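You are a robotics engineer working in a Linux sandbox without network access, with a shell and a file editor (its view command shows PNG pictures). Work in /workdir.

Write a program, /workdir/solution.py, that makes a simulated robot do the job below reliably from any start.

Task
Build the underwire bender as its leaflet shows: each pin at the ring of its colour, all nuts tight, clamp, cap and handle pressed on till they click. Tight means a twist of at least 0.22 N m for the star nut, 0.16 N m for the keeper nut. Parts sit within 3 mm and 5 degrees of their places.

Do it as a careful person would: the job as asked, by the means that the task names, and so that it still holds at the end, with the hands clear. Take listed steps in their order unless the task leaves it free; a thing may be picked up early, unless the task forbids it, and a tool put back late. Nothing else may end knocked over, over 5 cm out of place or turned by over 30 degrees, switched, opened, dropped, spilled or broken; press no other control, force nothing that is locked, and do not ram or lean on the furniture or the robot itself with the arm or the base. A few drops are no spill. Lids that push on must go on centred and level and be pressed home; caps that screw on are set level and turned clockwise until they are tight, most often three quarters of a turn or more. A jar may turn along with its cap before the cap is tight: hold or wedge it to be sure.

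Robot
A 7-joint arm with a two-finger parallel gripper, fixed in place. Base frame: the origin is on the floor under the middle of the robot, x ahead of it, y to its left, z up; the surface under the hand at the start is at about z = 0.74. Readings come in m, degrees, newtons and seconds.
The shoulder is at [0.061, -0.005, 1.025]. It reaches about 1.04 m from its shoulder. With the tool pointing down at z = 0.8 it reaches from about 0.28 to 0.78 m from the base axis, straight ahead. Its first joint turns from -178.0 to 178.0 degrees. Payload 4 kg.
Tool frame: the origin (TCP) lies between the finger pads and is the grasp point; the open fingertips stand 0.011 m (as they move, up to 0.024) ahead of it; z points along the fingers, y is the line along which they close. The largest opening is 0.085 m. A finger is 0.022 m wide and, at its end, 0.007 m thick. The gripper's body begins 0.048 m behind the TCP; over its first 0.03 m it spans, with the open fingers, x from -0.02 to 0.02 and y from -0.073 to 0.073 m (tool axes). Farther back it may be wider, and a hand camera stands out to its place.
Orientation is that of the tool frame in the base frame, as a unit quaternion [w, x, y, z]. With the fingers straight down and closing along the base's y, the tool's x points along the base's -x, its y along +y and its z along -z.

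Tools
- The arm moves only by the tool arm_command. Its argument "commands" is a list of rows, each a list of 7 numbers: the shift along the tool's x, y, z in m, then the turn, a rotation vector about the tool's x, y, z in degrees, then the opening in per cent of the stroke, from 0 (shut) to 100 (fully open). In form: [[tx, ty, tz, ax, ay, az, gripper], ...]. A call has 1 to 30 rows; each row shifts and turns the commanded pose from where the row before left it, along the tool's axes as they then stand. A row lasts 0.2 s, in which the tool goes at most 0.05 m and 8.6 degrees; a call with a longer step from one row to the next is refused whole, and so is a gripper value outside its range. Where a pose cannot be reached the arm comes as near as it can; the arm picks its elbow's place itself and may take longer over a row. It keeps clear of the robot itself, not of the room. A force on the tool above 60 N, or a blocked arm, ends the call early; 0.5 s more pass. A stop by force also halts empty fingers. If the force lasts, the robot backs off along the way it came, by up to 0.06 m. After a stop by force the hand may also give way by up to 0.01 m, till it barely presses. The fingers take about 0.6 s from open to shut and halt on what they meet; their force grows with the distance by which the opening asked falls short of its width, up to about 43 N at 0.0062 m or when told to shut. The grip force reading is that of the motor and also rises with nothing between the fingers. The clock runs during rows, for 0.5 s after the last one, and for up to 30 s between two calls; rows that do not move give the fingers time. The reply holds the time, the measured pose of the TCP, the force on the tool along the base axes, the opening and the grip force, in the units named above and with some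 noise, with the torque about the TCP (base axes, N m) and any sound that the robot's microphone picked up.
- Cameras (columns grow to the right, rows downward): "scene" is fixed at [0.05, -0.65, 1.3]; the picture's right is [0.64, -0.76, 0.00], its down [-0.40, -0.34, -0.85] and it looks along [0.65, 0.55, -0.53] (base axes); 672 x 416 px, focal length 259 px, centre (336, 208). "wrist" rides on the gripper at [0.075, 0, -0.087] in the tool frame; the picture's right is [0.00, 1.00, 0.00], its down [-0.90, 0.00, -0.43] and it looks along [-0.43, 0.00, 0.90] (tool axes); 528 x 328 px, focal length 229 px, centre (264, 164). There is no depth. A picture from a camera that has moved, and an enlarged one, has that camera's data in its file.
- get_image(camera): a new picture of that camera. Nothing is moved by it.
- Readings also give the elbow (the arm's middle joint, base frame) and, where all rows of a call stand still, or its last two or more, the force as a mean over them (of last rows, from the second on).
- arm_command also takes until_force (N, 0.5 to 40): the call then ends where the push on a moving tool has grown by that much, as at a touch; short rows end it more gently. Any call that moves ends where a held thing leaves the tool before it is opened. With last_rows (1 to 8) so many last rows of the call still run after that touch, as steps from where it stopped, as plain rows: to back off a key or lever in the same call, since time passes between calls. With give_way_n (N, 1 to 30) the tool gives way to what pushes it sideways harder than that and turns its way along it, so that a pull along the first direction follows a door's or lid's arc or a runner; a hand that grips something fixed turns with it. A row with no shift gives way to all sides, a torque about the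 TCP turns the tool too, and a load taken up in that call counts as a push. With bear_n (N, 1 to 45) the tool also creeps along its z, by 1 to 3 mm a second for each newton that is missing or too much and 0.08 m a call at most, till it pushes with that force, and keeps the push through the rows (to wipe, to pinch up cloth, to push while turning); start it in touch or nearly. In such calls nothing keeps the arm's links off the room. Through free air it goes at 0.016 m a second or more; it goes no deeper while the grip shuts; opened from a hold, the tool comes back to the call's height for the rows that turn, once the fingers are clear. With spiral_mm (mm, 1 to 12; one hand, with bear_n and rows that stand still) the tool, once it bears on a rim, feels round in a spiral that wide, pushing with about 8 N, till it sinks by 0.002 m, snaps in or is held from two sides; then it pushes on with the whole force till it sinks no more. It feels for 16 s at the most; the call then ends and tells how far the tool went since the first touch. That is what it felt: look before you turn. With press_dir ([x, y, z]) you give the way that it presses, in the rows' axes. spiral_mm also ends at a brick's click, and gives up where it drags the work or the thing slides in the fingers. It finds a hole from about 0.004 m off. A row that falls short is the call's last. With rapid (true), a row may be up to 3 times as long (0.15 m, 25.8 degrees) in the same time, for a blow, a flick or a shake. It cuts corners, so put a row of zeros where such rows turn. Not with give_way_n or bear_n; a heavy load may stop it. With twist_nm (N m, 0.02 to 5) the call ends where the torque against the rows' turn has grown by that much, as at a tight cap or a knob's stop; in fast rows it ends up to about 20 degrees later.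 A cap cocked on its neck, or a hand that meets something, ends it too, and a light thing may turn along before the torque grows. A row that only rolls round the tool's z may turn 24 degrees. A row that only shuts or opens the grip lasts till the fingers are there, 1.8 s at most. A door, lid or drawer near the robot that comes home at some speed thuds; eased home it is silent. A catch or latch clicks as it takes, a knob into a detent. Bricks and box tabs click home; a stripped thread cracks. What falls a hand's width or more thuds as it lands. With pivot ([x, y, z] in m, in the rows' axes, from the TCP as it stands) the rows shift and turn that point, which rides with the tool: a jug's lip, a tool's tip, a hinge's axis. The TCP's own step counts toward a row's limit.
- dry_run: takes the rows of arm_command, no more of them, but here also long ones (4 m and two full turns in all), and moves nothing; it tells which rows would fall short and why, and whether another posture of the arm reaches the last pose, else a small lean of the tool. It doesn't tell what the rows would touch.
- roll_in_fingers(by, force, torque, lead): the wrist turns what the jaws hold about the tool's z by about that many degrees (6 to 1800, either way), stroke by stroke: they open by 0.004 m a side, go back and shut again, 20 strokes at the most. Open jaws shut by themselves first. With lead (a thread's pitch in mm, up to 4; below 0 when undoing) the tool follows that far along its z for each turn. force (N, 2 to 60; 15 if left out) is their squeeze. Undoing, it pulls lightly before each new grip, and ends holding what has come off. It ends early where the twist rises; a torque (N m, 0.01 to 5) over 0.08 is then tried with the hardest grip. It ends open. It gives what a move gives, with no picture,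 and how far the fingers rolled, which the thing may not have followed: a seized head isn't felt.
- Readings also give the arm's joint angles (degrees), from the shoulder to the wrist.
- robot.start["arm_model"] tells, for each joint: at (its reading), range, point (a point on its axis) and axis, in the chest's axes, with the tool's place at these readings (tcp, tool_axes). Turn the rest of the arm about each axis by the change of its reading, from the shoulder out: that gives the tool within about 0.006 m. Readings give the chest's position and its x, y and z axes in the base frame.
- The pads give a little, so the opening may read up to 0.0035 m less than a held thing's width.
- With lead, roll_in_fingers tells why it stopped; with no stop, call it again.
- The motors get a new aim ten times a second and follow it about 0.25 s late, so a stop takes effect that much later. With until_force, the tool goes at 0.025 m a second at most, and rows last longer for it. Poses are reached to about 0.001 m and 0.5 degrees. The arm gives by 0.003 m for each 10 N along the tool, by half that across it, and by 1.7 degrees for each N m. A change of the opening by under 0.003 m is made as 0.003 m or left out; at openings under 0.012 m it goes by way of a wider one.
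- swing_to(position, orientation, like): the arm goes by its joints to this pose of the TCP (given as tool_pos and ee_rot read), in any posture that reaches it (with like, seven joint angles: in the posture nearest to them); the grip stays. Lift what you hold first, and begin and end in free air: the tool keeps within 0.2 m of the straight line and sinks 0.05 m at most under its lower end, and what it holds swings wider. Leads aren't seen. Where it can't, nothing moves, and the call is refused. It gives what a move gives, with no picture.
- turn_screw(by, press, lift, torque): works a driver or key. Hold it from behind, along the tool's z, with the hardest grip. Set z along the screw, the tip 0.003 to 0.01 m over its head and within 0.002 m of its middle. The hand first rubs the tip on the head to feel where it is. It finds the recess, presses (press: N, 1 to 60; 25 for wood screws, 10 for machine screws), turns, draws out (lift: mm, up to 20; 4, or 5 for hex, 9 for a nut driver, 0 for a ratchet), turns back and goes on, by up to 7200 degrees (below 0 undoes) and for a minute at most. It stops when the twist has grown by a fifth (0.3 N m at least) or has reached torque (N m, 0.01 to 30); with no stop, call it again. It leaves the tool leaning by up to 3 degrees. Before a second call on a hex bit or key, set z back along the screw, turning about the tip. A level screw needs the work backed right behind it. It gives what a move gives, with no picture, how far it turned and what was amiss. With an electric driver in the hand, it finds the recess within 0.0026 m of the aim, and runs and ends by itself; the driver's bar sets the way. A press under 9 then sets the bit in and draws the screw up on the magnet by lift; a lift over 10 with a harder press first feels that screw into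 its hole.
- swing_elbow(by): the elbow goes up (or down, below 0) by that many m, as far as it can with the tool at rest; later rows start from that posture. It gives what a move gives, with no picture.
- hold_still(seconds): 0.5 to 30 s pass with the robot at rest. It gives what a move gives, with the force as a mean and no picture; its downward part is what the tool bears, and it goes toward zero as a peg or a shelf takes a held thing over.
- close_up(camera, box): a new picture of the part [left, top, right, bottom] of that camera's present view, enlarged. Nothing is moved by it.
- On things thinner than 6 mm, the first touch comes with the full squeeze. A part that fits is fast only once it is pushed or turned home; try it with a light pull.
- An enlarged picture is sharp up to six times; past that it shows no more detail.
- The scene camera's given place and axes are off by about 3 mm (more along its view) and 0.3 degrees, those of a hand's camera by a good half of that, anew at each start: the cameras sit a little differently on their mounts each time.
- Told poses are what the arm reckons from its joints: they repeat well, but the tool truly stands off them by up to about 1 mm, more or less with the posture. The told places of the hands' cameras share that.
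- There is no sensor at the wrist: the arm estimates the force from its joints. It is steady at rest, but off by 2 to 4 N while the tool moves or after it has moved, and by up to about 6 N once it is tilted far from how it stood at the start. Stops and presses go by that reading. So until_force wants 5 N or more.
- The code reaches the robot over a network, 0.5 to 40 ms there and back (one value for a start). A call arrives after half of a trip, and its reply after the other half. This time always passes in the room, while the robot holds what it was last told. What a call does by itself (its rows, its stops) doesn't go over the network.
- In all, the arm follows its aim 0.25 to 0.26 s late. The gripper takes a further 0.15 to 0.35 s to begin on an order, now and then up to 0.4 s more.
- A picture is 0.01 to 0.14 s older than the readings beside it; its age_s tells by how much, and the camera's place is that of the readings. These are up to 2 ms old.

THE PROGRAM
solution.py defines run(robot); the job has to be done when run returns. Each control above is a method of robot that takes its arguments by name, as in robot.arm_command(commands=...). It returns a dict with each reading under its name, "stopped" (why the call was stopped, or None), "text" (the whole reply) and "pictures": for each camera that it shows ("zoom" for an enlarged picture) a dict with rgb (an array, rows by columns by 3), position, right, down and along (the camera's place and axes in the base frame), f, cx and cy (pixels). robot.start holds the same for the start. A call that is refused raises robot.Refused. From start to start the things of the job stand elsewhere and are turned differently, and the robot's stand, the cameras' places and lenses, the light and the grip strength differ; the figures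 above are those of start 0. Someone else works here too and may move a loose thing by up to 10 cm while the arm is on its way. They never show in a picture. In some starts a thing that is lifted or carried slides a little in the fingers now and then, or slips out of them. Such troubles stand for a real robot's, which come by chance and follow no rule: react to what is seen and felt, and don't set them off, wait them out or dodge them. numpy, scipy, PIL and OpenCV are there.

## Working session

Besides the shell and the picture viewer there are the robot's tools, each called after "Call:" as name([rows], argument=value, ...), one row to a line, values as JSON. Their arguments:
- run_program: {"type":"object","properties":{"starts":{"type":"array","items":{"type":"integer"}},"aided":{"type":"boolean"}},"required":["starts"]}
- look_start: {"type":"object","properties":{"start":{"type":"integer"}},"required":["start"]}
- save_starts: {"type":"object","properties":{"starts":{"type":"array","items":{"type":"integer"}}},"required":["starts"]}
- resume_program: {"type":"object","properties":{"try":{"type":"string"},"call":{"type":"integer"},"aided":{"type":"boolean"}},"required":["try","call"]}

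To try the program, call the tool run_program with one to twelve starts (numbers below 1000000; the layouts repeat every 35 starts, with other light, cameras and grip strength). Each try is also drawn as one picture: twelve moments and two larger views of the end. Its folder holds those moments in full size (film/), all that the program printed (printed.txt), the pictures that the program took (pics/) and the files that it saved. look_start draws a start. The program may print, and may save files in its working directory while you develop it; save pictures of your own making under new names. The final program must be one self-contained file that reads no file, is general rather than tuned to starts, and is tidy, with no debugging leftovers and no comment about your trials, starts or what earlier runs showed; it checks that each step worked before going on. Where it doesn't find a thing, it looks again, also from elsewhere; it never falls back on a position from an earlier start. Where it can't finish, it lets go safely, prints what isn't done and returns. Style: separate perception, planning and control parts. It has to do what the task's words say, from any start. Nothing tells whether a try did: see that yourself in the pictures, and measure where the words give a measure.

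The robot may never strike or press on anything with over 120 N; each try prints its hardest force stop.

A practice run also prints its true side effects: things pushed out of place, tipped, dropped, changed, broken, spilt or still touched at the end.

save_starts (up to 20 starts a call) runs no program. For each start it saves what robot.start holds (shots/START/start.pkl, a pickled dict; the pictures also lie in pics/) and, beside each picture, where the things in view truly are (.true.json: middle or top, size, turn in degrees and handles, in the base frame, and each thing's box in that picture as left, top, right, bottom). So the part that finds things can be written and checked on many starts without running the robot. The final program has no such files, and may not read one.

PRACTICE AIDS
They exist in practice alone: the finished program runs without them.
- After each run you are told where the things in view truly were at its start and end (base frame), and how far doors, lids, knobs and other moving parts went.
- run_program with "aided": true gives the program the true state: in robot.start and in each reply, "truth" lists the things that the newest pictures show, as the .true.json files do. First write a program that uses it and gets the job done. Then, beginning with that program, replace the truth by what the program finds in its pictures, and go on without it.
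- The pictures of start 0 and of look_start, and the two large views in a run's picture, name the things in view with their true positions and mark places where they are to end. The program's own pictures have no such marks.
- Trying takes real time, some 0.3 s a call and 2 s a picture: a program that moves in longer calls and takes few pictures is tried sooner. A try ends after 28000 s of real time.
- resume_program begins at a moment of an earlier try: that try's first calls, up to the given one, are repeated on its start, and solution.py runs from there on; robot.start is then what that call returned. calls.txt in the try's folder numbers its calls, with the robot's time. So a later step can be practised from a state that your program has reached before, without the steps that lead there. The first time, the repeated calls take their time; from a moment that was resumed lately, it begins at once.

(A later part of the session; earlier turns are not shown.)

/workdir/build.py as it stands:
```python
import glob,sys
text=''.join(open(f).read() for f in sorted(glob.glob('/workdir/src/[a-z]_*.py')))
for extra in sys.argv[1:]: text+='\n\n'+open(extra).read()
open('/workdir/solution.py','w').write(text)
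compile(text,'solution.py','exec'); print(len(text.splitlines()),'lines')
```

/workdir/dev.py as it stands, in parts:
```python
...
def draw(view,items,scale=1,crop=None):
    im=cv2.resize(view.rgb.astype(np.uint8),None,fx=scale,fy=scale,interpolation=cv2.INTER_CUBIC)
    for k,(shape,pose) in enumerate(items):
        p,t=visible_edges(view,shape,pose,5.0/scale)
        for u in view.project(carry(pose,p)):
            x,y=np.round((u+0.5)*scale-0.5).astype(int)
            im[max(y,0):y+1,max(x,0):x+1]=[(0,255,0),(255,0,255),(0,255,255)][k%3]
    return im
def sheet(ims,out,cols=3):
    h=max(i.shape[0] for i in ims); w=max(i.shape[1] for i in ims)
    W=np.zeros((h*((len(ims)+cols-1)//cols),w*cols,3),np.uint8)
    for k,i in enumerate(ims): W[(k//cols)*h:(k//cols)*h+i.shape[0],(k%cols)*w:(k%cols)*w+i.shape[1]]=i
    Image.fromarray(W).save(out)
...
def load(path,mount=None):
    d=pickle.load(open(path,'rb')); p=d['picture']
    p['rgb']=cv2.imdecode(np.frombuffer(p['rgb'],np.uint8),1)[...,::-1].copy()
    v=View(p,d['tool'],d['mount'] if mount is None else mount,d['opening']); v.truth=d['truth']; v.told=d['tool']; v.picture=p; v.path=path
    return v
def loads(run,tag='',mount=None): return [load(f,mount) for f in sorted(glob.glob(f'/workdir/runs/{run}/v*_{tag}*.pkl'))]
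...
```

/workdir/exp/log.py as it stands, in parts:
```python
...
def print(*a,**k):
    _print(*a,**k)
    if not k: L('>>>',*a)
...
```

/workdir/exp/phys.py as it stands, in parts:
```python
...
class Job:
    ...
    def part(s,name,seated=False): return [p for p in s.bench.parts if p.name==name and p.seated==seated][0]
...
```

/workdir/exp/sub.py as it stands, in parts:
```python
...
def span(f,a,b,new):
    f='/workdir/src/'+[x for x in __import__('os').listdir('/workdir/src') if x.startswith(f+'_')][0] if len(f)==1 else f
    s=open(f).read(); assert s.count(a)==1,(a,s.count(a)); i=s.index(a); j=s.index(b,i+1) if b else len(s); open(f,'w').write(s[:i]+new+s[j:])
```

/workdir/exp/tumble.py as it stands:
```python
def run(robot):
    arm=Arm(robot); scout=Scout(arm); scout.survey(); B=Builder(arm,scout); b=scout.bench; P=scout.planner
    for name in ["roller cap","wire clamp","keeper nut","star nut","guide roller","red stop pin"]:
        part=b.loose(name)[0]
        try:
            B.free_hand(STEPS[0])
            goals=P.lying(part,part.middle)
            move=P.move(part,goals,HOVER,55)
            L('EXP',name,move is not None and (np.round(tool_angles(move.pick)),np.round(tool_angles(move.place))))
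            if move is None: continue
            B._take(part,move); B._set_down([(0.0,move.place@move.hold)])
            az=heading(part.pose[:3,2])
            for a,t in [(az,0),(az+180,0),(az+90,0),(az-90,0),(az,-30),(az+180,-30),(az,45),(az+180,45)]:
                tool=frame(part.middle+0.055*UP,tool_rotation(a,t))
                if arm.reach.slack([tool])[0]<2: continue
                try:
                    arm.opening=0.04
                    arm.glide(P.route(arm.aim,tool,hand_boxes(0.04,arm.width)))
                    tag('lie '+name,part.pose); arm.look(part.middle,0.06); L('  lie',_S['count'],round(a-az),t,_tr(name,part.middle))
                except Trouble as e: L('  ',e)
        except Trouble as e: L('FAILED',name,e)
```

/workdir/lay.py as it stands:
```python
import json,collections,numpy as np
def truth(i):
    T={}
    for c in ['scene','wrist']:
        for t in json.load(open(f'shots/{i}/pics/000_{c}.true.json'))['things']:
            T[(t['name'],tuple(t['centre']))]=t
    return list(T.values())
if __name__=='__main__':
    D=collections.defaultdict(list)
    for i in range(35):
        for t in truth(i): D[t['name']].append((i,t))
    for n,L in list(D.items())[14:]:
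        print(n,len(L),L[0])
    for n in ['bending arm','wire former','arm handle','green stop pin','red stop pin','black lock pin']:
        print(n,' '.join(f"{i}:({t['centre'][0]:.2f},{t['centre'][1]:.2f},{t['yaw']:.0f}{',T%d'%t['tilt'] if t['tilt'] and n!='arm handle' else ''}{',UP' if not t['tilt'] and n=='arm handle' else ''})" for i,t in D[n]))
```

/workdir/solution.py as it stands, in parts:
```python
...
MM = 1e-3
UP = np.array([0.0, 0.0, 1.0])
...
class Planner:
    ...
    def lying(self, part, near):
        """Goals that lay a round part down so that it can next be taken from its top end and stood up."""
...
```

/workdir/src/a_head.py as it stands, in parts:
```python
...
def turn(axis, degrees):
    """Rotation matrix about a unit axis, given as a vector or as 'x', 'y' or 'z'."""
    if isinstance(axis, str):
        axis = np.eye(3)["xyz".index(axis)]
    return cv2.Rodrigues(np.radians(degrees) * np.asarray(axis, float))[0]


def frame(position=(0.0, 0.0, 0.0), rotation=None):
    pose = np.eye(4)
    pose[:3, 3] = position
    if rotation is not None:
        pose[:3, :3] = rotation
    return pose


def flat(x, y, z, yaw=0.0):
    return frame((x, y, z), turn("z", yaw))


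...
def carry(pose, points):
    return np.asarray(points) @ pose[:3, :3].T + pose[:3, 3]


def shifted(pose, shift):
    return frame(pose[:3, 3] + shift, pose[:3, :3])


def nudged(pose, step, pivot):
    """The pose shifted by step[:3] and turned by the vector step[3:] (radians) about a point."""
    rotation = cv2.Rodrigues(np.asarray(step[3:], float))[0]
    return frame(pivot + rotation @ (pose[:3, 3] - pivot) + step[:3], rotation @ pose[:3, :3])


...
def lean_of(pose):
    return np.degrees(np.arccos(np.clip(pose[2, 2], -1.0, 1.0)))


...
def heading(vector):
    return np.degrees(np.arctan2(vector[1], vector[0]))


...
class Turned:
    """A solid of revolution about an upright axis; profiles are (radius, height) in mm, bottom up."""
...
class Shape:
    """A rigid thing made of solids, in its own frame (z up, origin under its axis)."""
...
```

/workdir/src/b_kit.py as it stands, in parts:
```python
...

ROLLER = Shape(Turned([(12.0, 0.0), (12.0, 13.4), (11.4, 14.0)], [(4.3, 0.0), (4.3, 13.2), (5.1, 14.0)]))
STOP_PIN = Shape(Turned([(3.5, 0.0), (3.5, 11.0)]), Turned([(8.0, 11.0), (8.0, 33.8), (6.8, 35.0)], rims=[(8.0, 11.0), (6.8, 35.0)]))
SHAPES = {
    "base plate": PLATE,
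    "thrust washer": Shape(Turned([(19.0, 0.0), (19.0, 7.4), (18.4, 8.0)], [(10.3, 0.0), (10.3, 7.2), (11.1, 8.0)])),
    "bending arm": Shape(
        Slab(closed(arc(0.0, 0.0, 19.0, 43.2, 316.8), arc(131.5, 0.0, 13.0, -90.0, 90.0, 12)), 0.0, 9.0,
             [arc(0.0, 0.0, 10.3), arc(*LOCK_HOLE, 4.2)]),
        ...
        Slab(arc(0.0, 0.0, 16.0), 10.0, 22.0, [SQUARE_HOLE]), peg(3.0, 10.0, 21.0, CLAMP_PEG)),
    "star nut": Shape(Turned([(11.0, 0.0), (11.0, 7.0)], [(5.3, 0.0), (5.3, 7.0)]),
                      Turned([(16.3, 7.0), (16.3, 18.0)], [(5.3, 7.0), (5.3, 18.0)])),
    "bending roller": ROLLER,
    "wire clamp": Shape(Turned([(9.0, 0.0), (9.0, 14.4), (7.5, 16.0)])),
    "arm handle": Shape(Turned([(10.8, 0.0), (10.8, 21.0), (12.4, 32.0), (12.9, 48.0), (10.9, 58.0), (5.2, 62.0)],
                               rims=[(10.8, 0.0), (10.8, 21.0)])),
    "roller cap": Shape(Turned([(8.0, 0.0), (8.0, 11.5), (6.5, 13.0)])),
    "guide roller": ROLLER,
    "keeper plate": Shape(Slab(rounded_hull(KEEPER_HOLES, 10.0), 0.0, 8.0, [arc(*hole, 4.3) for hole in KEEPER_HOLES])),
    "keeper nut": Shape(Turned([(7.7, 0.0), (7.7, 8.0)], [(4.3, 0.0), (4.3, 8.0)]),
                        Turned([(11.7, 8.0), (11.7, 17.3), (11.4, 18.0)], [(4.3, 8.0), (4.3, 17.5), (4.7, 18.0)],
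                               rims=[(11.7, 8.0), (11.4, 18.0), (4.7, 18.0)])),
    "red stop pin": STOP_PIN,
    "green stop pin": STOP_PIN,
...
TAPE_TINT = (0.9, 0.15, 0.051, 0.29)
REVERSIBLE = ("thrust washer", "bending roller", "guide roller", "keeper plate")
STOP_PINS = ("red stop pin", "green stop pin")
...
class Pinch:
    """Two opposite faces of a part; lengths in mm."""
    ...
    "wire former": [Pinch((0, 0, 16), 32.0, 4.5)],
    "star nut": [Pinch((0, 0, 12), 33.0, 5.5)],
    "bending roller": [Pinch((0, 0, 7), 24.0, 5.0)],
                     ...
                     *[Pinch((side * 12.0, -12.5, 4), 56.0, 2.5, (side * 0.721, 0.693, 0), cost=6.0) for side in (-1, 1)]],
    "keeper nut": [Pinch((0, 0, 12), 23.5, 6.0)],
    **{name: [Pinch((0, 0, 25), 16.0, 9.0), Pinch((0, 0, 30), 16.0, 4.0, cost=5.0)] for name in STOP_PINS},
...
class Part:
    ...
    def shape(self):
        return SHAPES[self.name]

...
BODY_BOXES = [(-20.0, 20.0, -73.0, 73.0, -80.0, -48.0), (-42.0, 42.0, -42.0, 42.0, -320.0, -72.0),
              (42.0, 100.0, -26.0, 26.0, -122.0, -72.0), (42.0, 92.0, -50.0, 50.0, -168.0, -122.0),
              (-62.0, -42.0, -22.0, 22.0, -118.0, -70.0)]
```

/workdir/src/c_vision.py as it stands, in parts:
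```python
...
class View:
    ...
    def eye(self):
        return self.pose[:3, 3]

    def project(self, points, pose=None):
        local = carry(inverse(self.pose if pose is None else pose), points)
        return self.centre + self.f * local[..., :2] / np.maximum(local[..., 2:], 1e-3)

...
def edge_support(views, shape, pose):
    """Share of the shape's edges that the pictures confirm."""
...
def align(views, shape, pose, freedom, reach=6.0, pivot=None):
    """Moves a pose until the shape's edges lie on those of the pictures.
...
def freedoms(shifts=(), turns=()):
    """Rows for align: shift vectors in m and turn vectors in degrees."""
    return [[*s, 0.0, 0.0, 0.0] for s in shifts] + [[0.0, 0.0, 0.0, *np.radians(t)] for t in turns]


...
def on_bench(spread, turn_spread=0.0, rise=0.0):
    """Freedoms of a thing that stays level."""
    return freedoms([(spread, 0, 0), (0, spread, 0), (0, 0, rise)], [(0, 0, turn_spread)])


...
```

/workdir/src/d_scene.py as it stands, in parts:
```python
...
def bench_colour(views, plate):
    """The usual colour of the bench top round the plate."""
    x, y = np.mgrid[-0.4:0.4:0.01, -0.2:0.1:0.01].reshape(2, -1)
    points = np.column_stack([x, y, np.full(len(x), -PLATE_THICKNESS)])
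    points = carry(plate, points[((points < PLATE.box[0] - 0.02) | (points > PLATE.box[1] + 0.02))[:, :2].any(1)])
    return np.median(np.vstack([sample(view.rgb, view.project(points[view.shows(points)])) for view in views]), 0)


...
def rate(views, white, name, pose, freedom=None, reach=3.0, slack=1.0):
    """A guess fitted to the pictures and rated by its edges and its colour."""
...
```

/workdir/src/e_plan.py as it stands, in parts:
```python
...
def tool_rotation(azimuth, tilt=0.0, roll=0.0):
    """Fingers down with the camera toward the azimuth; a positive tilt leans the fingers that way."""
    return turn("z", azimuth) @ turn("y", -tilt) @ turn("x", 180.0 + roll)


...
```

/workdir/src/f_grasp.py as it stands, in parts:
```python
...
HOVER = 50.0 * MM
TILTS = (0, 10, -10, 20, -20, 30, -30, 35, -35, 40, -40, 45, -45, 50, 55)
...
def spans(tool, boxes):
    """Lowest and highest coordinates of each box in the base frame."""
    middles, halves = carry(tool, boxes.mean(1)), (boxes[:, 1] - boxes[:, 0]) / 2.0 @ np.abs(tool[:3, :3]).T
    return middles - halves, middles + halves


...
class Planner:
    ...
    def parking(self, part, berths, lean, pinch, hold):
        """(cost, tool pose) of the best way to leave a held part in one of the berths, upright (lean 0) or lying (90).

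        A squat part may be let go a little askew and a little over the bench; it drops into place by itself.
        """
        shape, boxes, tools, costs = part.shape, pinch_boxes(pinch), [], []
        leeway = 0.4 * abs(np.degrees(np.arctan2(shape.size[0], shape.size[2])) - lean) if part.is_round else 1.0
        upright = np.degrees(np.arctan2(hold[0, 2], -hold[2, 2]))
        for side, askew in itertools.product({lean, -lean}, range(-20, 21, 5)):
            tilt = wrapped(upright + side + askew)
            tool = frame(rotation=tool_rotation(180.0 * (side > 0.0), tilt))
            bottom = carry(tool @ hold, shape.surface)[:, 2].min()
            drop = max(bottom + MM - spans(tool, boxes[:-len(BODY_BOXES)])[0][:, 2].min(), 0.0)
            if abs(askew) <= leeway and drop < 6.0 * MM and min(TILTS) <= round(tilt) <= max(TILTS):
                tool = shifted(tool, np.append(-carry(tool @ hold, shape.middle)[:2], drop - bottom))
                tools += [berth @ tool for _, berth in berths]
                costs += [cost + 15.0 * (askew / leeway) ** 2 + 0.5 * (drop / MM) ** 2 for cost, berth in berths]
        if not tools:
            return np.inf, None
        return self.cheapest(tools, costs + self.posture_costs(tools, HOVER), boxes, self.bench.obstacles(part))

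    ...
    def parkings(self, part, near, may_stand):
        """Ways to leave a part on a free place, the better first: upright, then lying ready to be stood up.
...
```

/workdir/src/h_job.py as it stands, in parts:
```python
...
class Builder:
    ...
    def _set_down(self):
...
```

```bash
cd /workdir && python3 - <<'EOF'
from exp.sub import *
span('f','        leeway = 0.4 * abs(','        if not tools:','''        leeway = 0.4 * abs(np.degrees(np.arctan2(shape.size[0], shape.size[2])) - lean) if part.is_round else 3.0
        excess = (np.degrees(np.arctan2(hold[0, 2], -hold[2, 2])) + 2.5) % 5.0 - 2.5
        for tilt in np.arange(min(TILTS), max(TILTS) + 1.0, 5.0) + excess:
            tool = frame(rotation=tool_rotation(0.0, tilt))
            tool = flat(0.0, 0.0, 0.0, -heading((tool @ hold)[:3, 2]) if lean else 0.0) @ tool
            askew, bottom = abs(lean_of(tool @ hold) - lean), carry(tool @ hold, shape.surface)[:, 2].min()
            drop = max(bottom + MM - spans(tool, boxes[:-len(BODY_BOXES)])[0][:, 2].min(), 0.0)
            if askew <= leeway and drop < 6.0 * MM:
                tool = shifted(tool, np.append(-carry(tool @ hold, shape.middle)[:2], drop - bottom))
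                tools += [berth @ tool for _, berth in berths]
                costs += [cost + 15.0 * (askew / leeway) ** 2 + 0.5 * (drop / MM) ** 2 for cost, berth in berths]
''')
EOF
python3 -m exp.plan2 | grep "handle\|FAIL\|cap"; cat exp/plan.py
```

```text
37 roller cap 90 0/0 lean 90 drop 0.0 c21 | 50/-20 lean 20 drop 2.1 c39 2.2s
37 roller cap 90 50/-20 lean 20 drop 2.1 c39 1.4s
37 roller cap 180 50/-25 lean 105 drop 3.2 c63 | 50/-20 lean 20 drop 2.1 c39 4.0s
37 star nut 90 FAIL 0.2s
37 arm handle 90 0/0 lean 90 drop -0.0 c20 | 45/-45 lean 0 drop -0.0 c30 0.8s
37 arm handle 90 -35/55 lean 0 drop -0.0 c32 0.2s
37 arm handle 180 -40/35 lean 105 drop -0.0 c45 | 45/-45 lean 0 drop -0.0 c30 2.1s
37 black lock pin 90 FAIL 0.5s
37 black lock pin 90 FAIL 1.7s
37 black lock pin 180 FAIL 5.8s
47 roller cap 90 -20/50 lean 20 drop 5.6 c53 0.1s
47 roller cap 90 -35/35 lean 20 drop 4.6 c45 1.1s
47 roller cap 180 50/-25 lean 105 drop 2.8 c62 | 50/-20 lean 20 drop 2.1 c39 3.4s
47 arm handle 90 0/0 lean 90 drop 0.0 c21 | 45/-45 lean 0 drop 0.0 c30 0.9s
47 arm handle 90 -10/0 lean 90 drop 0.0 c46 | 45/-45 lean 0 drop 0.0 c30 1.2s
47 arm handle 180 40/-35 lean 105 drop 0.1 c46 | 45/-45 lean 0 drop 0.0 c30 1.9s
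51 roller cap 90 -40/30 lean 20 drop 4.0 c42 0.9s
51 roller cap 90 50/-20 lean 20 drop 2.1 c39 0.9s
51 roller cap 180 50/-25 lean 105 drop 3.2 c63 | 50/-20 lean 20 drop 2.1 c39 3.0s
51 arm handle 90 0/-2 lean 90 drop -0.0 c37 | 45/-45 lean 0 drop -0.0 c31 1.3s
51 arm handle 90 0/0 lean 90 drop 0.0 c50 | 45/-45 lean 0 drop 0.0 c30 1.7s
51 arm handle 180 40/-35 lean 105 drop 0.0 c47 | 45/-45 lean 0 drop -0.0 c31 2.0s
51 black lock pin 90 FAIL 1.4s
51 black lock pin 180 FAIL 3.5s
from exp.data import *
from exp.layouts import plate_of
from lay import truth
def world(i):
    P=plate_of(i); B=Bench(P); T=[t for t in truth(i) if t['name'] in PINCHES]
    B.top=carry(B.origin,[(-0.54,-0.215,0),(0.52,-0.215,0),(0.52,0.32,0),(-0.54,0.32,0)]); B.rings={'red stop pin':STOP_HOLES[3],'green stop pin':STOP_HOLES[1]}
    B.parts[1].pose=B.origin@frame((-0.018,0.16,0.0035),turn('x',60)); B.parts[2].pose=B.origin@flat(0.1885,0.04,0)
    for t in T:
        p=[p for p in B.parts if p.name==t['name'] and p.pose is None]
        if p: p[0].pose=tpose(t)
    for n,y in (('red stop pin',0.084),('green stop pin',0.04)):
        p=B.loose(n)[0]
        if p.pose is None: p.pose=B.origin@flat(0.1885,y,0.023)
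    return B
class A: pass
if __name__=='__main__':
  for i in (range(int(sys.argv[1]),35,2) if len(sys.argv)==2 else map(int,sys.argv[2:])):
    s=pickle.load(open(f'shots/{i}/start.pkl','rb')); reach=Reach(s); B=world(i); pl=Planner(reach,B); out=[]; t0=time.time()
    sc=A(); sc.bench=B; sc.planner=pl; b=Builder(None,sc)
    nv=sum(pl.viewpoint(carry(B.origin,(x,y,0)),0.3) is None for x,y in Scout.SURVEY)
    if nv: out.append(f'{nv} views lacking')
    at=pl.viewpoint(carry(B.origin,(0,0,0)),0.3)
    for step in STEPS:
        parts=[p for p in B.loose(step.name) if p.pose is not None]
        if not parts:
            p=B.loose(step.name)[0]
        else:
          note=''; b.stagings=0
          for k in range(5):
            try: p,m,direct=b._choose(step)
            except Trouble as e: note+=' FAIL'; p=parts[0]; break
            try:
                pl.route(at,shifted(m.pick,HOVER*UP),hand_boxes(m.opening)); keep=p.pose; p.pose=None
                at=shifted(m.place,(step.entry*MM+0.022 if direct else 0.03)*UP)
                pl.route(shifted(m.pick,HOVER*UP),at,np.vstack([hand_boxes(m.pinch.width*MM),load_box(p.shape,m.hold)]))
            except Trouble: note+=' NOROUTE'
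            p.pose=m.place@m.hold; at=shifted(m.place,(step.entry*MM+0.035 if direct else 0.05)*UP)
            if not direct or m.cost>25: note+=(' ['+p.name+']' if p.name!=step.name else '')+' %s%.0f(%.0f,%.0f)'%('D' if direct else 'S' if p.pose[2,2]>0.9 else 'L',m.cost,tool_angles(m.pick)[1],tool_angles(m.place)[1])
            if direct: break
          else: note+=' LOOP'
          if note and not (step.name=='arm handle' and note.count('(')<3 and note.upper()==note and 'O' not in note and 'F' not in note): out.append(step.name.split()[-1]+note)
        p=p if p.name==step.name else B.loose(step.name)[0]; p.pose=B.seat(step); p.seated=True
        if step.fit=='press':
            t=pl.pressing(p)
            if t is None or abs(tool_angles(t)[1])>1: out.append('press %s %s'%(step.name,t is not None and round(tool_angles(t)[1])))
    print(i,'%.0fs'%(time.time()-t0),'; '.join(out),flush=True)
```

```bash
cd /workdir && sed -i 's/p.pose=m.place@m.hold; at=/p.pose=m.place@m.hold if direct else settled(p.shape,m.place@m.hold,B.z); at=/' exp/plan.py && python3 - <<'EOF'
s=open('exp/tumble.py').read()
s=s.replace('''            goals=P.lying(part,part.middle)
            move=P.move(part,goals,HOVER,55)
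''','''            move=P.move(part,next(P.parkings(part,part.middle,False)))
''').replace("B._set_down([(0.0,move.place@move.hold)])","B._set_down()").replace('"star nut",','"thrust washer",')
open('exp/tumble.py','w').write(s)
EOF
python3 build.py exp/log.py exp/tumble.py
```

```text
2185 lines
```

Call:
run_program(starts=[0,2], aided=true)

```text
start 0: the program ran to its end; ended at 468 s after 215 calls; force stops 0; side effects: none; picture: runs/027_start0/film.png
truly, at the start (base frame, m): thrust washer middle [0.404, 0.273, 0.744], turned 179.0 degrees; bending arm middle [0.593, 0.4, 0.757], turned -18.0 degrees; black lock pin middle [0.439, 0.053, 0.766], turned -93.0 degrees; green stop pin middle [0.609, 0.003, 0.78], turned -90.0 degrees; wire former middle [0.692, 0.537, 0.751], turned -14.0 degrees; bending roller middle [0.534, 0.493, 0.747], turned -14.0 degrees; guide roller middle [0.44, -0.046, 0.747], turned -10.0 degrees; guide roller middle [0.478, 0.041, 0.747], turned -73.0 degrees; guide roller middle [0.438, 0.114, 0.747], turned -163.0 degrees; keeper plate middle [0.722, -0.105, 0.744], turned -58.0 degrees; star nut middle [0.534, 0.566, 0.749], turned 176.0 degrees; wire clamp middle [0.458, 0.455, 0.748], turned 13.0 degrees; roller cap middle [0.587, 0.575, 0.746], turned 52.0 degrees; arm handle middle [0.625, -0.05, 0.752], turned 128.0 degrees; keeper nut middle [0.511, -0.132, 0.749], turned 98.0 degrees; keeper nut middle [0.648, -0.138, 0.749], turned -113.0 degrees
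truly, at the end (base frame, m): thrust washer middle [0.422, 0.333, 0.758], turned 29.0 degrees; bending arm middle [0.593, 0.4, 0.757], turned -18.0 degrees; black lock pin middle [0.439, 0.053, 0.766], turned -93.0 degrees; green stop pin middle [0.609, 0.003, 0.78], turned -90.0 degrees; red stop pin middle [0.486, 0.01, 0.748], turned -171.0 degrees; wire former middle [0.692, 0.537, 0.751], turned -14.0 degrees; guide roller middle [0.44, -0.046, 0.747], turned -10.0 degrees; guide roller middle [0.51, -0.057, 0.751], turned 0.0 degrees; guide roller middle [0.438, 0.114, 0.747], turned -163.0 degrees; keeper plate middle [0.722, -0.105, 0.744], turned -58.0 degrees; star nut middle [0.534, 0.566, 0.749], turned 176.0 degrees; arm handle middle [0.625, -0.05, 0.752], turned 128.0 degrees; keeper nut middle [0.511, -0.132, 0.749], turned 98.0 degrees; keeper nut middle [0.634, -0.123, 0.751], turned 0.0 degrees; yellow plug middle [0.625, -0.225, 0.747], turned -90.0 degrees; yellow lead middle [0.516, -0.275, 0.743]

start 2: the program ran to its end; ended at 461 s after 210 calls; force stops 0; side effects: none; picture: runs/027_start2/film.png
truly, at the start (base frame, m): thrust washer middle [0.522, 0.305, 0.744], turned 130.0 degrees; bending arm middle [0.699, 0.349, 0.757], turned -3.0 degrees; black lock pin middle [0.606, 0.073, 0.766], turned 83.0 degrees; green stop pin middle [0.709, 0.003, 0.78], turned -90.0 degrees; red stop pin middle [0.753, 0.003, 0.78], turned -90.0 degrees; wire former middle [0.763, 0.477, 0.751], turned 80.0 degrees; bending roller middle [0.56, 0.524, 0.747], turned -17.0 degrees; guide roller middle [0.784, -0.043, 0.747], turned -173.0 degrees; guide roller middle [0.77, -0.13, 0.747], turned 62.0 degrees; guide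 roller middle [0.527, -0.012, 0.747], turned 140.0 degrees; keeper plate middle [0.524, 0.085, 0.744], turned 32.0 degrees; star nut middle [0.651, 0.428, 0.749], turned -6.0 degrees; wire clamp middle [0.568, 0.375, 0.748], turned 22.0 degrees; roller cap middle [0.518, 0.454, 0.746], turned 38.0 degrees; arm handle middle [0.637, -0.092, 0.752], turned 108.0 degrees; keeper nut middle [0.682, -0.048, 0.749], turned -12.0 degrees
truly, at the end (base frame, m): thrust washer middle [0.524, 0.298, 0.758], turned 20.0 degrees; bending arm middle [0.699, 0.349, 0.757], turned -3.0 degrees; black lock pin middle [0.606, 0.073, 0.766], turned 83.0 degrees; green stop pin middle [0.709, 0.003, 0.78], turned -90.0 degrees; red stop pin middle [0.549, -0.136, 0.748], turned -179.0 degrees; wire former middle [0.763, 0.477, 0.751], turned 80.0 degrees; bending roller middle [0.56, 0.524, 0.747], turned -17.0 degrees; guide roller middle [0.784, -0.043, 0.747], turned -173.0 degrees; guide roller middle [0.588, -0.013, 0.751], turned 0.0 degrees; keeper plate middle [0.524, 0.085, 0.744], turned 32.0 degrees; star nut middle [0.651, 0.428, 0.749], turned -6.0 degrees; wire clamp middle [0.525, 0.229, 0.749], turned -169.0 degrees; roller cap middle [0.515, 0.373, 0.748], turned -151.0 degrees; arm handle middle [0.637, -0.092, 0.752], turned 108.0 degrees; keeper nut middle [0.682, -0.048, 0.749], turned -12.0 degrees; yellow lead middle [0.616, -0.275, 0.743]
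```

```bash
cd /workdir && ./lg 027_start0 150 | tail -n +5 | grep -v "down left\|grasped" | awk '!/lie/ || / 0 0 / || /180 -30/'; python3 -m exp.show2 '027_start0/v.*lie_(roller_cap|keeper_nut|guide|thrust)' 7 0.36
```

```text
  57.5 c37 EXP roller cap (array([110.,  50.,   0.]), array([120., -30.,  -0.]))
  89.8 c39   inspect 17 0.76/1 [ 0.33 -0.17 -0.01] 0.0 deg at [-384.2   18.3   -9.3] true [([-382.9, 17.7, -9.0], 0, 52.0)]
  98.4 c45   hold 18 0.68 [0.36 0.19 0.07] [-0.    6.78 -0.  ] w 16.1
 100.0 c47   hold 19 0.69 [-0.04 -0.01  0.07] [0.09 0.14 0.  ] w 16.1
 106.1 c53   lie 20 0 0 [([-215.1, -114.6, -9.0], 180, -19.0)]
 124.8 c61   lie 24 180 -30 [([-215.1, -114.6, -9.0], 180, -19.0)]
 141.6 c67 EXP wire clamp (array([150.,  50.,  -0.]), array([130., -30.,  -0.]))
 152.9 c70   inspect 27 0.62/1 [-0.69 -0.07 -0.23] 0.0 deg at [-264.9 -111.5   -7.8] true [([-263.1, -111.5, -7.0], 0, 13.0)]
 161.5 c76   hold 28 0.80 [-0.    0.25 -0.02] [0.36 1.19 0.  ] w 17.5
 167.7 c82   lie 29 0 0 [([-250.1, -146.5, -6.0], 90, 37.0)]
 186.4 c90   lie 33 180 -30 [([-250.1, -146.5, -6.0], 90, 37.0)]
 201.4 c95 EXP keeper nut (array([70., 50., -0.]), array([-90., -35.,   0.]))
 211.4 c98   inspect 36 0.53/10 [-0.14  0.64  0.26] 0.0 deg at [329.8  79.2  -7.3] true [([330.2, 77.7, -6.0], 0, -113.0)]
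 225.4 c105   hold 37 0.65 [1.04 0.11 0.04] [-0.24  5.63 -0.01] w 23.3
 226.8 c107   hold 38 0.65 [-0.    0.1   0.05] [-0.31  0.22 -0.  ] w 23.3
 233.3 c113   lie 39 0 0 [([315.2, 63.7, -4.0], 90, 0.0)]
 255.1 c122   lie 43 180 -30 [([315.2, 63.7, -4.0], 90, 0.0)]
 279.0 c129     ! swing_to    j [ 12.  -2.  -8. 105.  -1.  52.   1.] w 40.1 z 1098.4 F [ 1.4 -0.1  0.9]
 279.0 c129 EXP thrust washer (array([-70.,  50.,  -0.]), array([120., -40.,  -0.]))
 285.7 c131   inspect 46 0.66/1 [-0.66 -0.68  0.56] 0.0 deg at [ -82.1 -164.8  -12.3] true [([-81.1, -165.7, -11.0], 0, 179.0)]
 298.8 c138   hold 47 0.75 [ 0.24  0.31 -0.03] [-0.04  0.21 -0.  ] w 36.5
 305.5 c144   lie 48 0 0 [([-141.1, -147.7, 3.0], 90, 29.0)]
 324.2 c152   lie 52 180 -30 [([-141.1, -147.7, 3.0], 90, 29.0)]
 340.8 c158 EXP guide roller (array([-50., -40.,  -0.]), array([90., 45., -0.]))
 346.6 c160   inspect 55 0.68/1 [-0.81  0.5   0.59] 0.0 deg at [150.4 -91.5  -9.4] true [([151.0, -92.1, -8.0], 0, -73.0)]
 357.3 c166   hold 56 0.76 [-0.46  0.23  0.06] [0.15 0.   0.  ] w 24.0
 368.5 c173   lie 57 0 0 [([249.0, -60.2, -4.0], 90, 0.0)]
 387.3 c181   lie 61 180 -30 [([249.0, -60.2, -4.0], 90, 0.0)]
 410.0 c188     ! swing_to    j [ 12.  -2.  -8. 105.  -1.  52.   1.] w 39.6 z 1098.6 F [1.7 0.5 1.4]
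 410.0 c188 EXP red stop pin (array([80., 40., -0.]), array([-80., -30.,  -0.]))
 416.3 c190   inspect 64 0.79/1 [0.09 0.02 0.1 ] 0.0 deg at [188.9  84.2  24.2] true [([189.2, 82.9, 25.0], 0, -90.0)]
 427.8 c196   hold 65 0.74 [ 0.2   0.27 -0.  ] [ 0.03  0.25 -0.  ] w 15.6
 433.6 c202   lie 66 0 0 [([182.0, -84.1, -7.0], 90, -171.0)]
 452.4 c210   lie 70 180 -30 [([182.0, -84.1, -7.0], 90, -171.0)]
28
```

View /workdir/v/a.png

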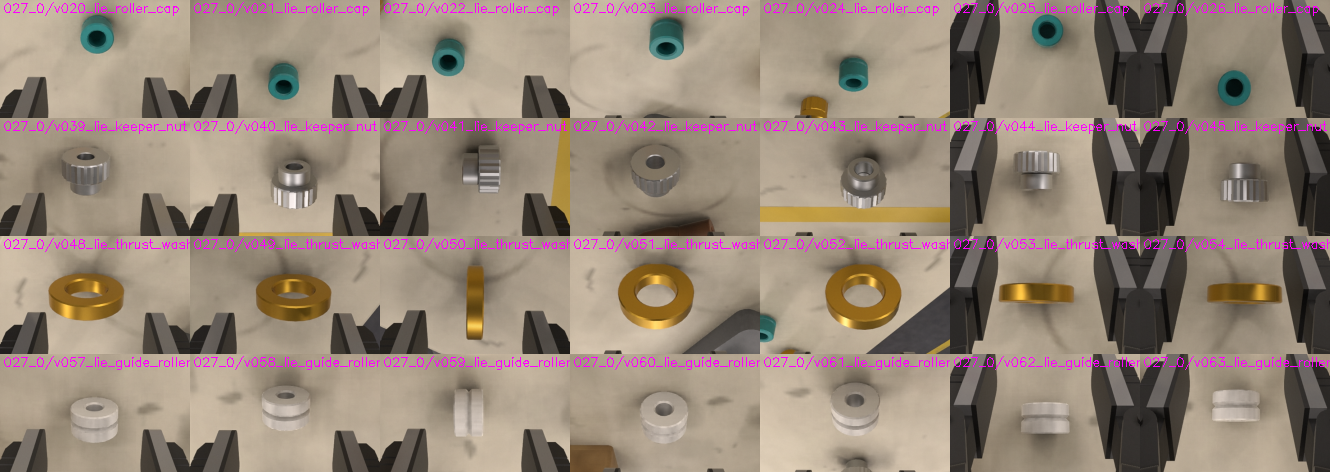

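```bash
cd /workdir && python3 - <<'EOF'
from exp.sub import *
sub('b','''ROLLER = Shape(Turned([(12.0, 0.0), (12.0, 13.4), (11.4, 14.0)], [(4.3, 0.0), (4.3, 13.2), (5.1, 14.0)]))''',
'''ROLLER = Shape(Turned([(11.4, 0.0), (12.0, 0.6), (12.0, 13.4), (11.4, 14.0)], [(5.1, 0.0), (4.3, 0.8), (4.3, 13.2), (5.1, 14.0)]))''')
sub('b','''Shape(Turned([(19.0, 0.0), (19.0, 7.4), (18.4, 8.0)], [(10.3, 0.0), (10.3, 7.2), (11.1, 8.0)])),''',
'''Shape(Turned([(18.4, 0.0), (19.0, 0.6), (19.0, 7.4), (18.4, 8.0)],
                                  [(11.1, 0.0), (10.3, 0.8), (10.3, 7.2), (11.1, 8.0)])),''')
sub('b','''Shape(Turned([(9.0, 0.0), (9.0, 14.4), (7.5, 16.0)])),''','''Shape(Turned([(9.0, 0.0), (9.0, 10.0), (9.0, 14.4), (7.5, 16.0)], [(3.8, 0.0), (3.0, 0.8), (3.0, 11.0)])),''')
sub('b','''Shape(Turned([(8.0, 0.0), (8.0, 11.5), (6.5, 13.0)])),''','''Shape(Turned([(7.4, 0.0), (8.0, 0.6), (8.0, 11.5), (6.5, 13.0)], [(4.8, 0.0), (4.0, 0.8), (4.0, 9.0)])),''')
EOF
cat > exp/under.py <<'EOF'
from dev import *
def group(run,name):
    fs=sorted(glob.glob(f'runs/{run}/v*_lie_{name.replace(" ","_")}.pkl')); V=[load(f) for f in fs]; d=pickle.load(open(fs[0],'rb'))
    t=d['truth']; t=t['things'] if isinstance(t,dict) else t; sh=SHAPES[name]; g=d['extra']
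    t=min([x for x in t if x['name']==name],key=lambda x:np.linalg.norm(np.array(x['centre'])-carry(g,sh.middle)))
    if t['tilt']>170: g=frame(rotation=turn('y',180))
    g=shifted(g,np.array(t['centre'])-carry(g,sh.middle))
    p=align(V,sh,g,freedoms(np.eye(3)*1.5e-3,np.eye(3)*(2,2,10)),8.0)
    return V,p
if __name__=='__main__':
  ims=[]
  for a in sys.argv[1:]:
    run,name,idx=a.split(':'); name=name.replace('_',' '); V,p=group(run,name); sh=SHAPES[name]
    print(a,lean_of(p),[round(edge_support([v],sh,p),2) for v in V])
    for k in idx:
        v=V[int(k)]; im=draw(v,[(sh,p)],2.5); c=(v.project(carry(p,sh.middle))*2.5).astype(int)
        im=cv2.copyMakeBorder(im,300,300,300,300,0); ims.append(im[c[1]+300-190:c[1]+300+190,c[0]+300-190:c[0]+300+190])
  sheet(ims,'v/a.png',4)
EOF
python3 -m exp.under 027_start0:roller_cap:03 027_start2:roller_cap:24 027_start0:wire_clamp:24 027_start0:keeper_nut:24 026_start0:star_nut:24 027_start0:guide_roller:24
```

```text
027_start0:roller_cap:03 179.9490278656325 [0.58, 0.72, 0.71, 0.87, 0.83, 0.41, 0.37]
027_start2:roller_cap:24 89.9161847455135 [0.83, 0.79, 0.71, 0.84, 0.81, 0.69, 0.62]
027_start0:wire_clamp:24 88.54554732458658 [0.67, 0.64, 0.62, 0.69, 0.55, 0.37, 0.5]
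027_start0:keeper_nut:24 89.38461153435468 [0.64, 0.52, 0.74, 0.66, 0.57, 0.5, 0.71]
026_start0:star_nut:24 89.2063544937363 [0.35, 0.35, 0.38, 0.62, 0.42, 0.4, 0.32]
027_start0:guide_roller:24 89.8614699176745 [0.77, 0.63, 0.6, 0.75, 0.64, 0.36, 0.67]
```

View /workdir/v/a.png

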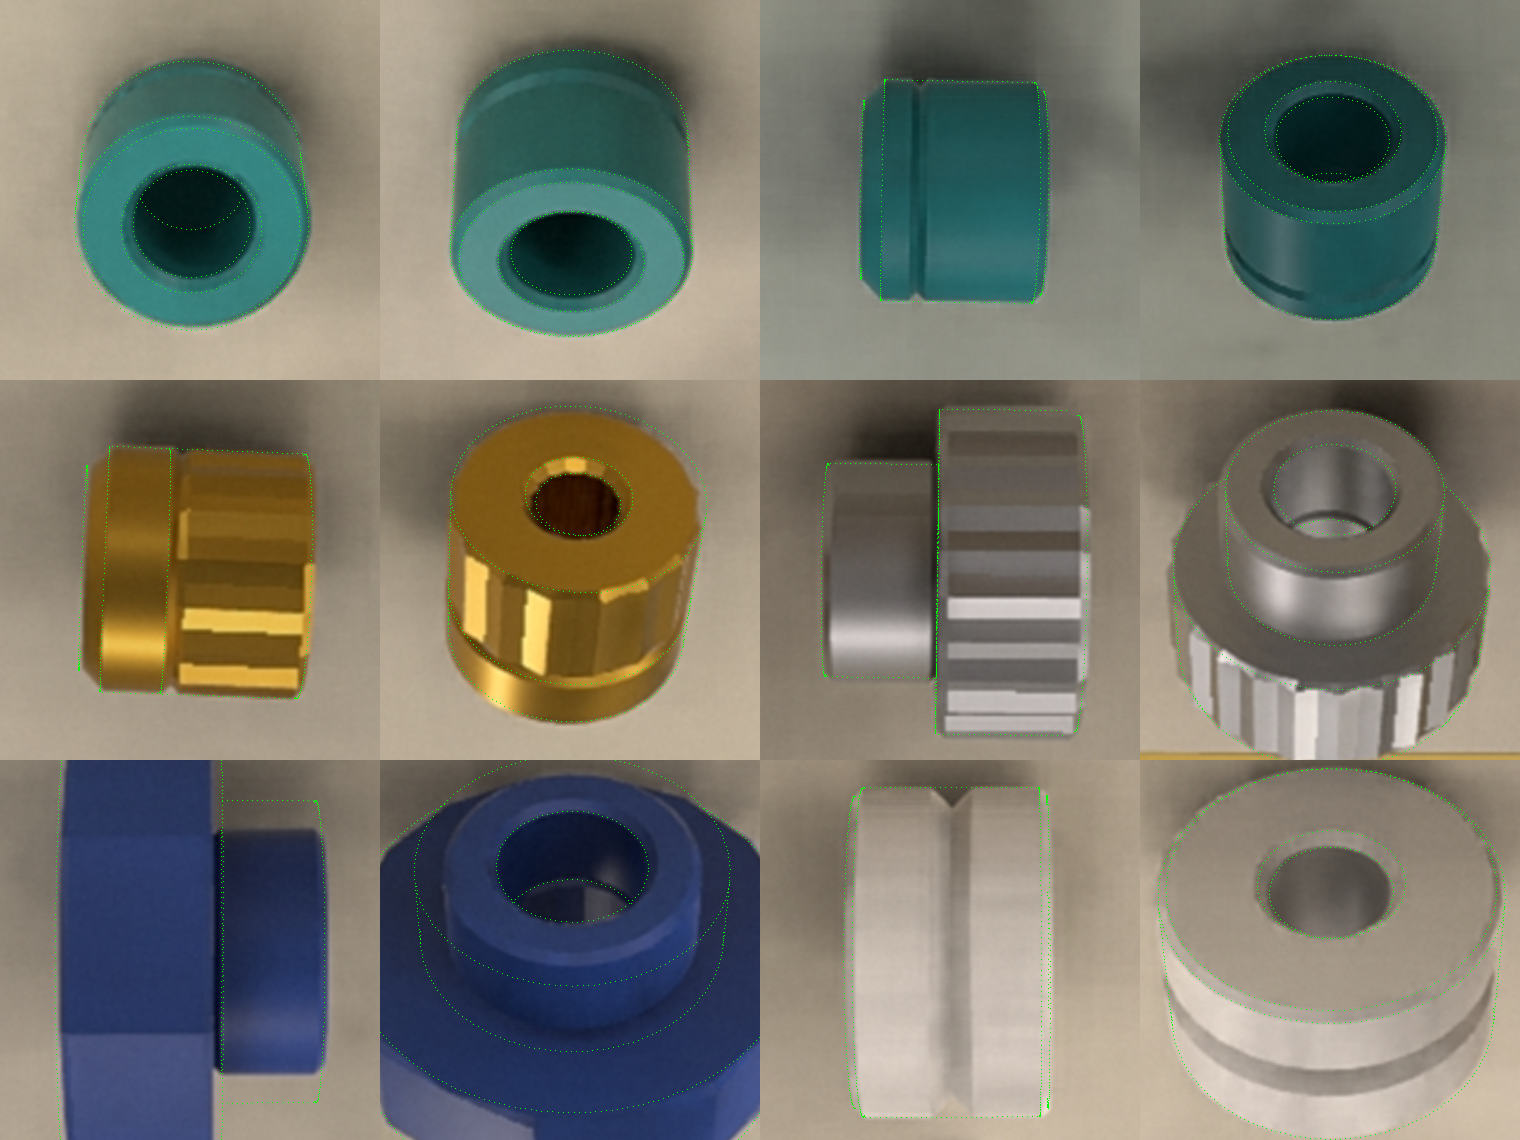

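```bash
cd /workdir && python3 - <<'EOF'
from exp.sub import *
span('b','ROLLER = Shape(','STOP_PIN = ','''ROLLER = Shape(Turned([(11.4, 0.0), (12.0, 0.6), (12.0, 13.4), (11.4, 14.0)], [(5.1, 0.0), (4.3, 0.8), (4.3, 13.2), (5.1, 14.0)],
                      rims=[(11.4, 0.0), (12.0, 7.0), (11.4, 14.0), (5.1, 0.0), (4.3, 0.8), (4.3, 13.2), (5.1, 14.0)]))
''')
span('b','    "star nut": Shape(','    "bending roller": ROLLER','''    "star nut": Shape(Turned([(8.4, 0.0), (9.0, 0.6), (9.0, 8.0)], [(5.3, 0.0), (5.3, 8.0)]),
                      Turned([(16.3, 8.0), (16.3, 18.0)], [(5.3, 8.0), (5.3, 18.0)])),
''')
span('b','    "wire clamp": Shape(','    "arm handle": Shape','''    "wire clamp": Shape(Turned([(8.8, 0.0), (9.0, 9.8), (9.0, 14.4), (7.5, 16.0)], [(3.7, 0.0), (3.0, 0.7), (3.0, 11.0)],
                               rims=[(8.8, 0.0), (9.0, 9.8), (9.0, 14.4), (7.5, 16.0), (3.7, 0.0), (3.0, 0.7)])),
''')
span('b','    "roller cap": Shape(','    "guide roller": ROLLER','''    "roller cap": Shape(Turned([(7.4, 0.0), (8.0, 0.6), (8.0, 11.5), (6.5, 13.0)], [(4.9, 0.0), (4.1, 0.8), (4.1, 9.0)],
                               rims=[(7.4, 0.0), (8.0, 9.0), (6.5, 13.0), (4.1, 0.8)])),
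''')
span('b','    "keeper nut": Shape(','    "red stop pin": STOP_PIN','''    "keeper nut": Shape(Turned([(7.4, 0.0), (8.0, 0.6), (8.0, 8.0)], [(4.9, 0.0), (4.3, 0.6), (4.3, 8.0)],
                               rims=[(7.4, 0.0), (8.0, 8.0), (4.7, 0.0)]),
                        Turned([(11.7, 8.0), (11.7, 17.3), (11.4, 18.0)], [(4.3, 8.0), (4.3, 17.5), (4.7, 18.0)],
                               rims=[(11.7, 8.0), (11.4, 18.0), (4.7, 18.0)])),
''')
sub('b','"star nut": [Pinch((0, 0, 12), 33.0, 5.5)],','"star nut": [Pinch((0, 0, 13), 33.0, 6.5)],')
sub('b','"keeper nut": [Pinch((0, 0, 12), 23.5, 6.0)],','"keeper nut": [Pinch((0, 0, 13), 23.5, 7.0)],')
EOF
cat > exp/flip.py <<'EOF'
from exp.under import *
def flipped(sh,p): 
    ax=UP if abs(p[2,2])<.5 else np.array([1.,0,0])
    return nudged(p,np.array([0,0,0,*(np.pi*ax)]),carry(p,sh.middle))
for run,name in [(r,n) for n in ['roller cap','wire clamp','keeper nut','guide roller','red stop pin'] for r in ('027_start0','027_start2')]+[('026_start0','star nut'),('026_start2','star nut')]:
    V,p=group(run,name); sh=SHAPES[name]; w=pickle.load(open('runs/025_start37/state_step00.pkl','rb'))['white']
    w=bench_colour(loads(run,'survey')[:11],pickle.load(open(V[0].path,'rb'))['parts'][0][1]); out=[]
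    fr=on_bench(3*MM,3.0,0.4*MM)
    for v in V:
        a=rate([v],w,name,p,fr,10.0,2.0); f=flipped(sh,p)
        b=max(rate([v],w,name,shifted(f,(x,y,0)),fr,10.0,2.0).score for x in(-2e-3,0,2e-3) for y in(-2e-3,0,2e-3))
        out.append('%.2f/%.2f'%(a.score,b))
    print(run[-2:],name,round(lean_of(p)),' '.join(out))
EOF
export OMP_NUM_THREADS=1 OPENBLAS_NUM_THREADS=1; python3 -m exp.flip > /tmp/flip.txt & python3 -m exp.stats 'runs/02[05]_' roller_cap wire_clamp star_nut guide_roller bending_roller green_stop_pin thrust_washer; wait; cat /tmp/flip.txt
```

```text
bending roller   hand n=11 min 0.67 med 0.77 mean [-0.08 -0.03 -0.03 -0.26] sd [0.16 0.18 0.03 0.13] 025_start37/v040_
bending roller   pre  n=11 min 0.59 med 0.64 mean [0.78] sd [0.03] 025_start51/v054_
green stop pin   hand n= 8 min 0.61 med 0.69 mean [-0.18 -0.25  0.02 -0.29] sd [0.21 0.16 0.01 0.14] 020_start0/v099_h
green stop pin   pre  n= 8 min 0.48 med 0.55 mean [0.69] sd [0.03] 025_start54/v088_
guide roller     hand n=31 min 0.67 med 0.71 mean [ 0.07 -0.06  0.01  0.2 ] sd [0.21 0.2  0.04 0.17] 020_start25/v024_
guide roller     pre  n=31 min 0.55 med 0.65 mean [0.75] sd [0.03] 025_start54/v068_
roller cap       hand n=11 min 0.58 med 0.67 mean [-0.03 -0.05 -0.02  0.31] sd [0.11 0.19 0.01 0.2 ] 025_start37/v058_
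roller cap       pre  n=11 min 0.64 med 0.69 mean [0.77] sd [0.03] 025_start36/v061_
star nut         hand n=13 min 0.68 med 0.72 mean [-0.02 -0.02  0.   -0.06] sd [0.3  0.18 0.03 0.57] 025_start54/v034_
star nut         pre  n=13 min 0.63 med 0.67 mean [0.75] sd [0.02] 025_start51/v050_
thrust washer    hand n=12 min 0.83 med 0.87 mean [-0.07 -0.02  0.02 -0.1 ] sd [0.2  0.18 0.05 0.19] 025_start47/v018_
thrust washer    pre  n=12 min 0.66 med 0.75 mean [0.83] sd [0.03] 025_start51/v017_
wire clamp       hand n=11 min 0.42 med 0.71 mean [-0.24 -0.04  0.06 -0.52] sd [0.19 0.19 0.03 0.87] 025_start38/v054_
wire clamp       pre  n=21 min 0.43 med 0.62 mean [0.71] sd [0.1] 025_start38/v053_
t0 roller cap 180 0.61/0.40 0.67/0.48 0.66/0.47 0.68/0.51 0.69/0.54 0.57/0.53 0.59/0.57
t2 roller cap 90 0.72/0.44 0.72/0.53 0.78/0.56 0.72/0.48 0.71/0.43 0.68/0.55 0.78/0.57
t0 wire clamp 89 0.71/0.41 0.63/0.47 0.66/0.47 0.66/0.39 0.64/0.48 0.67/0.40 0.53/0.52
t2 wire clamp 90 0.69/0.42 0.62/0.49 0.70/0.45 0.69/0.39 0.67/0.51 0.70/0.49 0.68/0.51
t0 keeper nut 89 0.46/0.20 0.48/0.26 0.70/0.35 0.50/0.28 0.50/0.28 0.49/0.31 0.65/0.28
t2 keeper nut 90 0.41/0.23 0.51/0.28 0.70/0.40 0.43/0.24 0.50/0.26 0.52/0.40 0.62/0.30
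t0 guide roller 90 0.70/0.71 0.58/0.60 0.55/0.53 0.65/0.65 0.58/0.60 0.74/0.74 0.62/0.62
t2 guide roller 90 0.72/0.73 0.63/0.63 0.67/0.68 0.71/0.71 0.58/0.59 0.75/0.75 0.77/0.77
t0 red stop pin 88 0.66/0.26 0.50/0.27 0.69/0.28 0.67/0.30 0.44/0.33 0.66/0.27 0.63/0.29
t2 red stop pin 89 0.63/0.22 0.48/0.26 0.67/0.32 0.64/0.28 0.46/0.30 0.66/0.27 0.62/0.29
t0 star nut 90 0.69/0.17 0.65/0.18 0.75/0.34 0.66/0.19 0.59/0.56 0.66/0.26 0.75/0.27
t2 star nut 90 0.70/0.18 0.65/0.20 0.75/0.26 0.67/0.39 0.61/0.56 0.69/0.25 0.75/0.17
```

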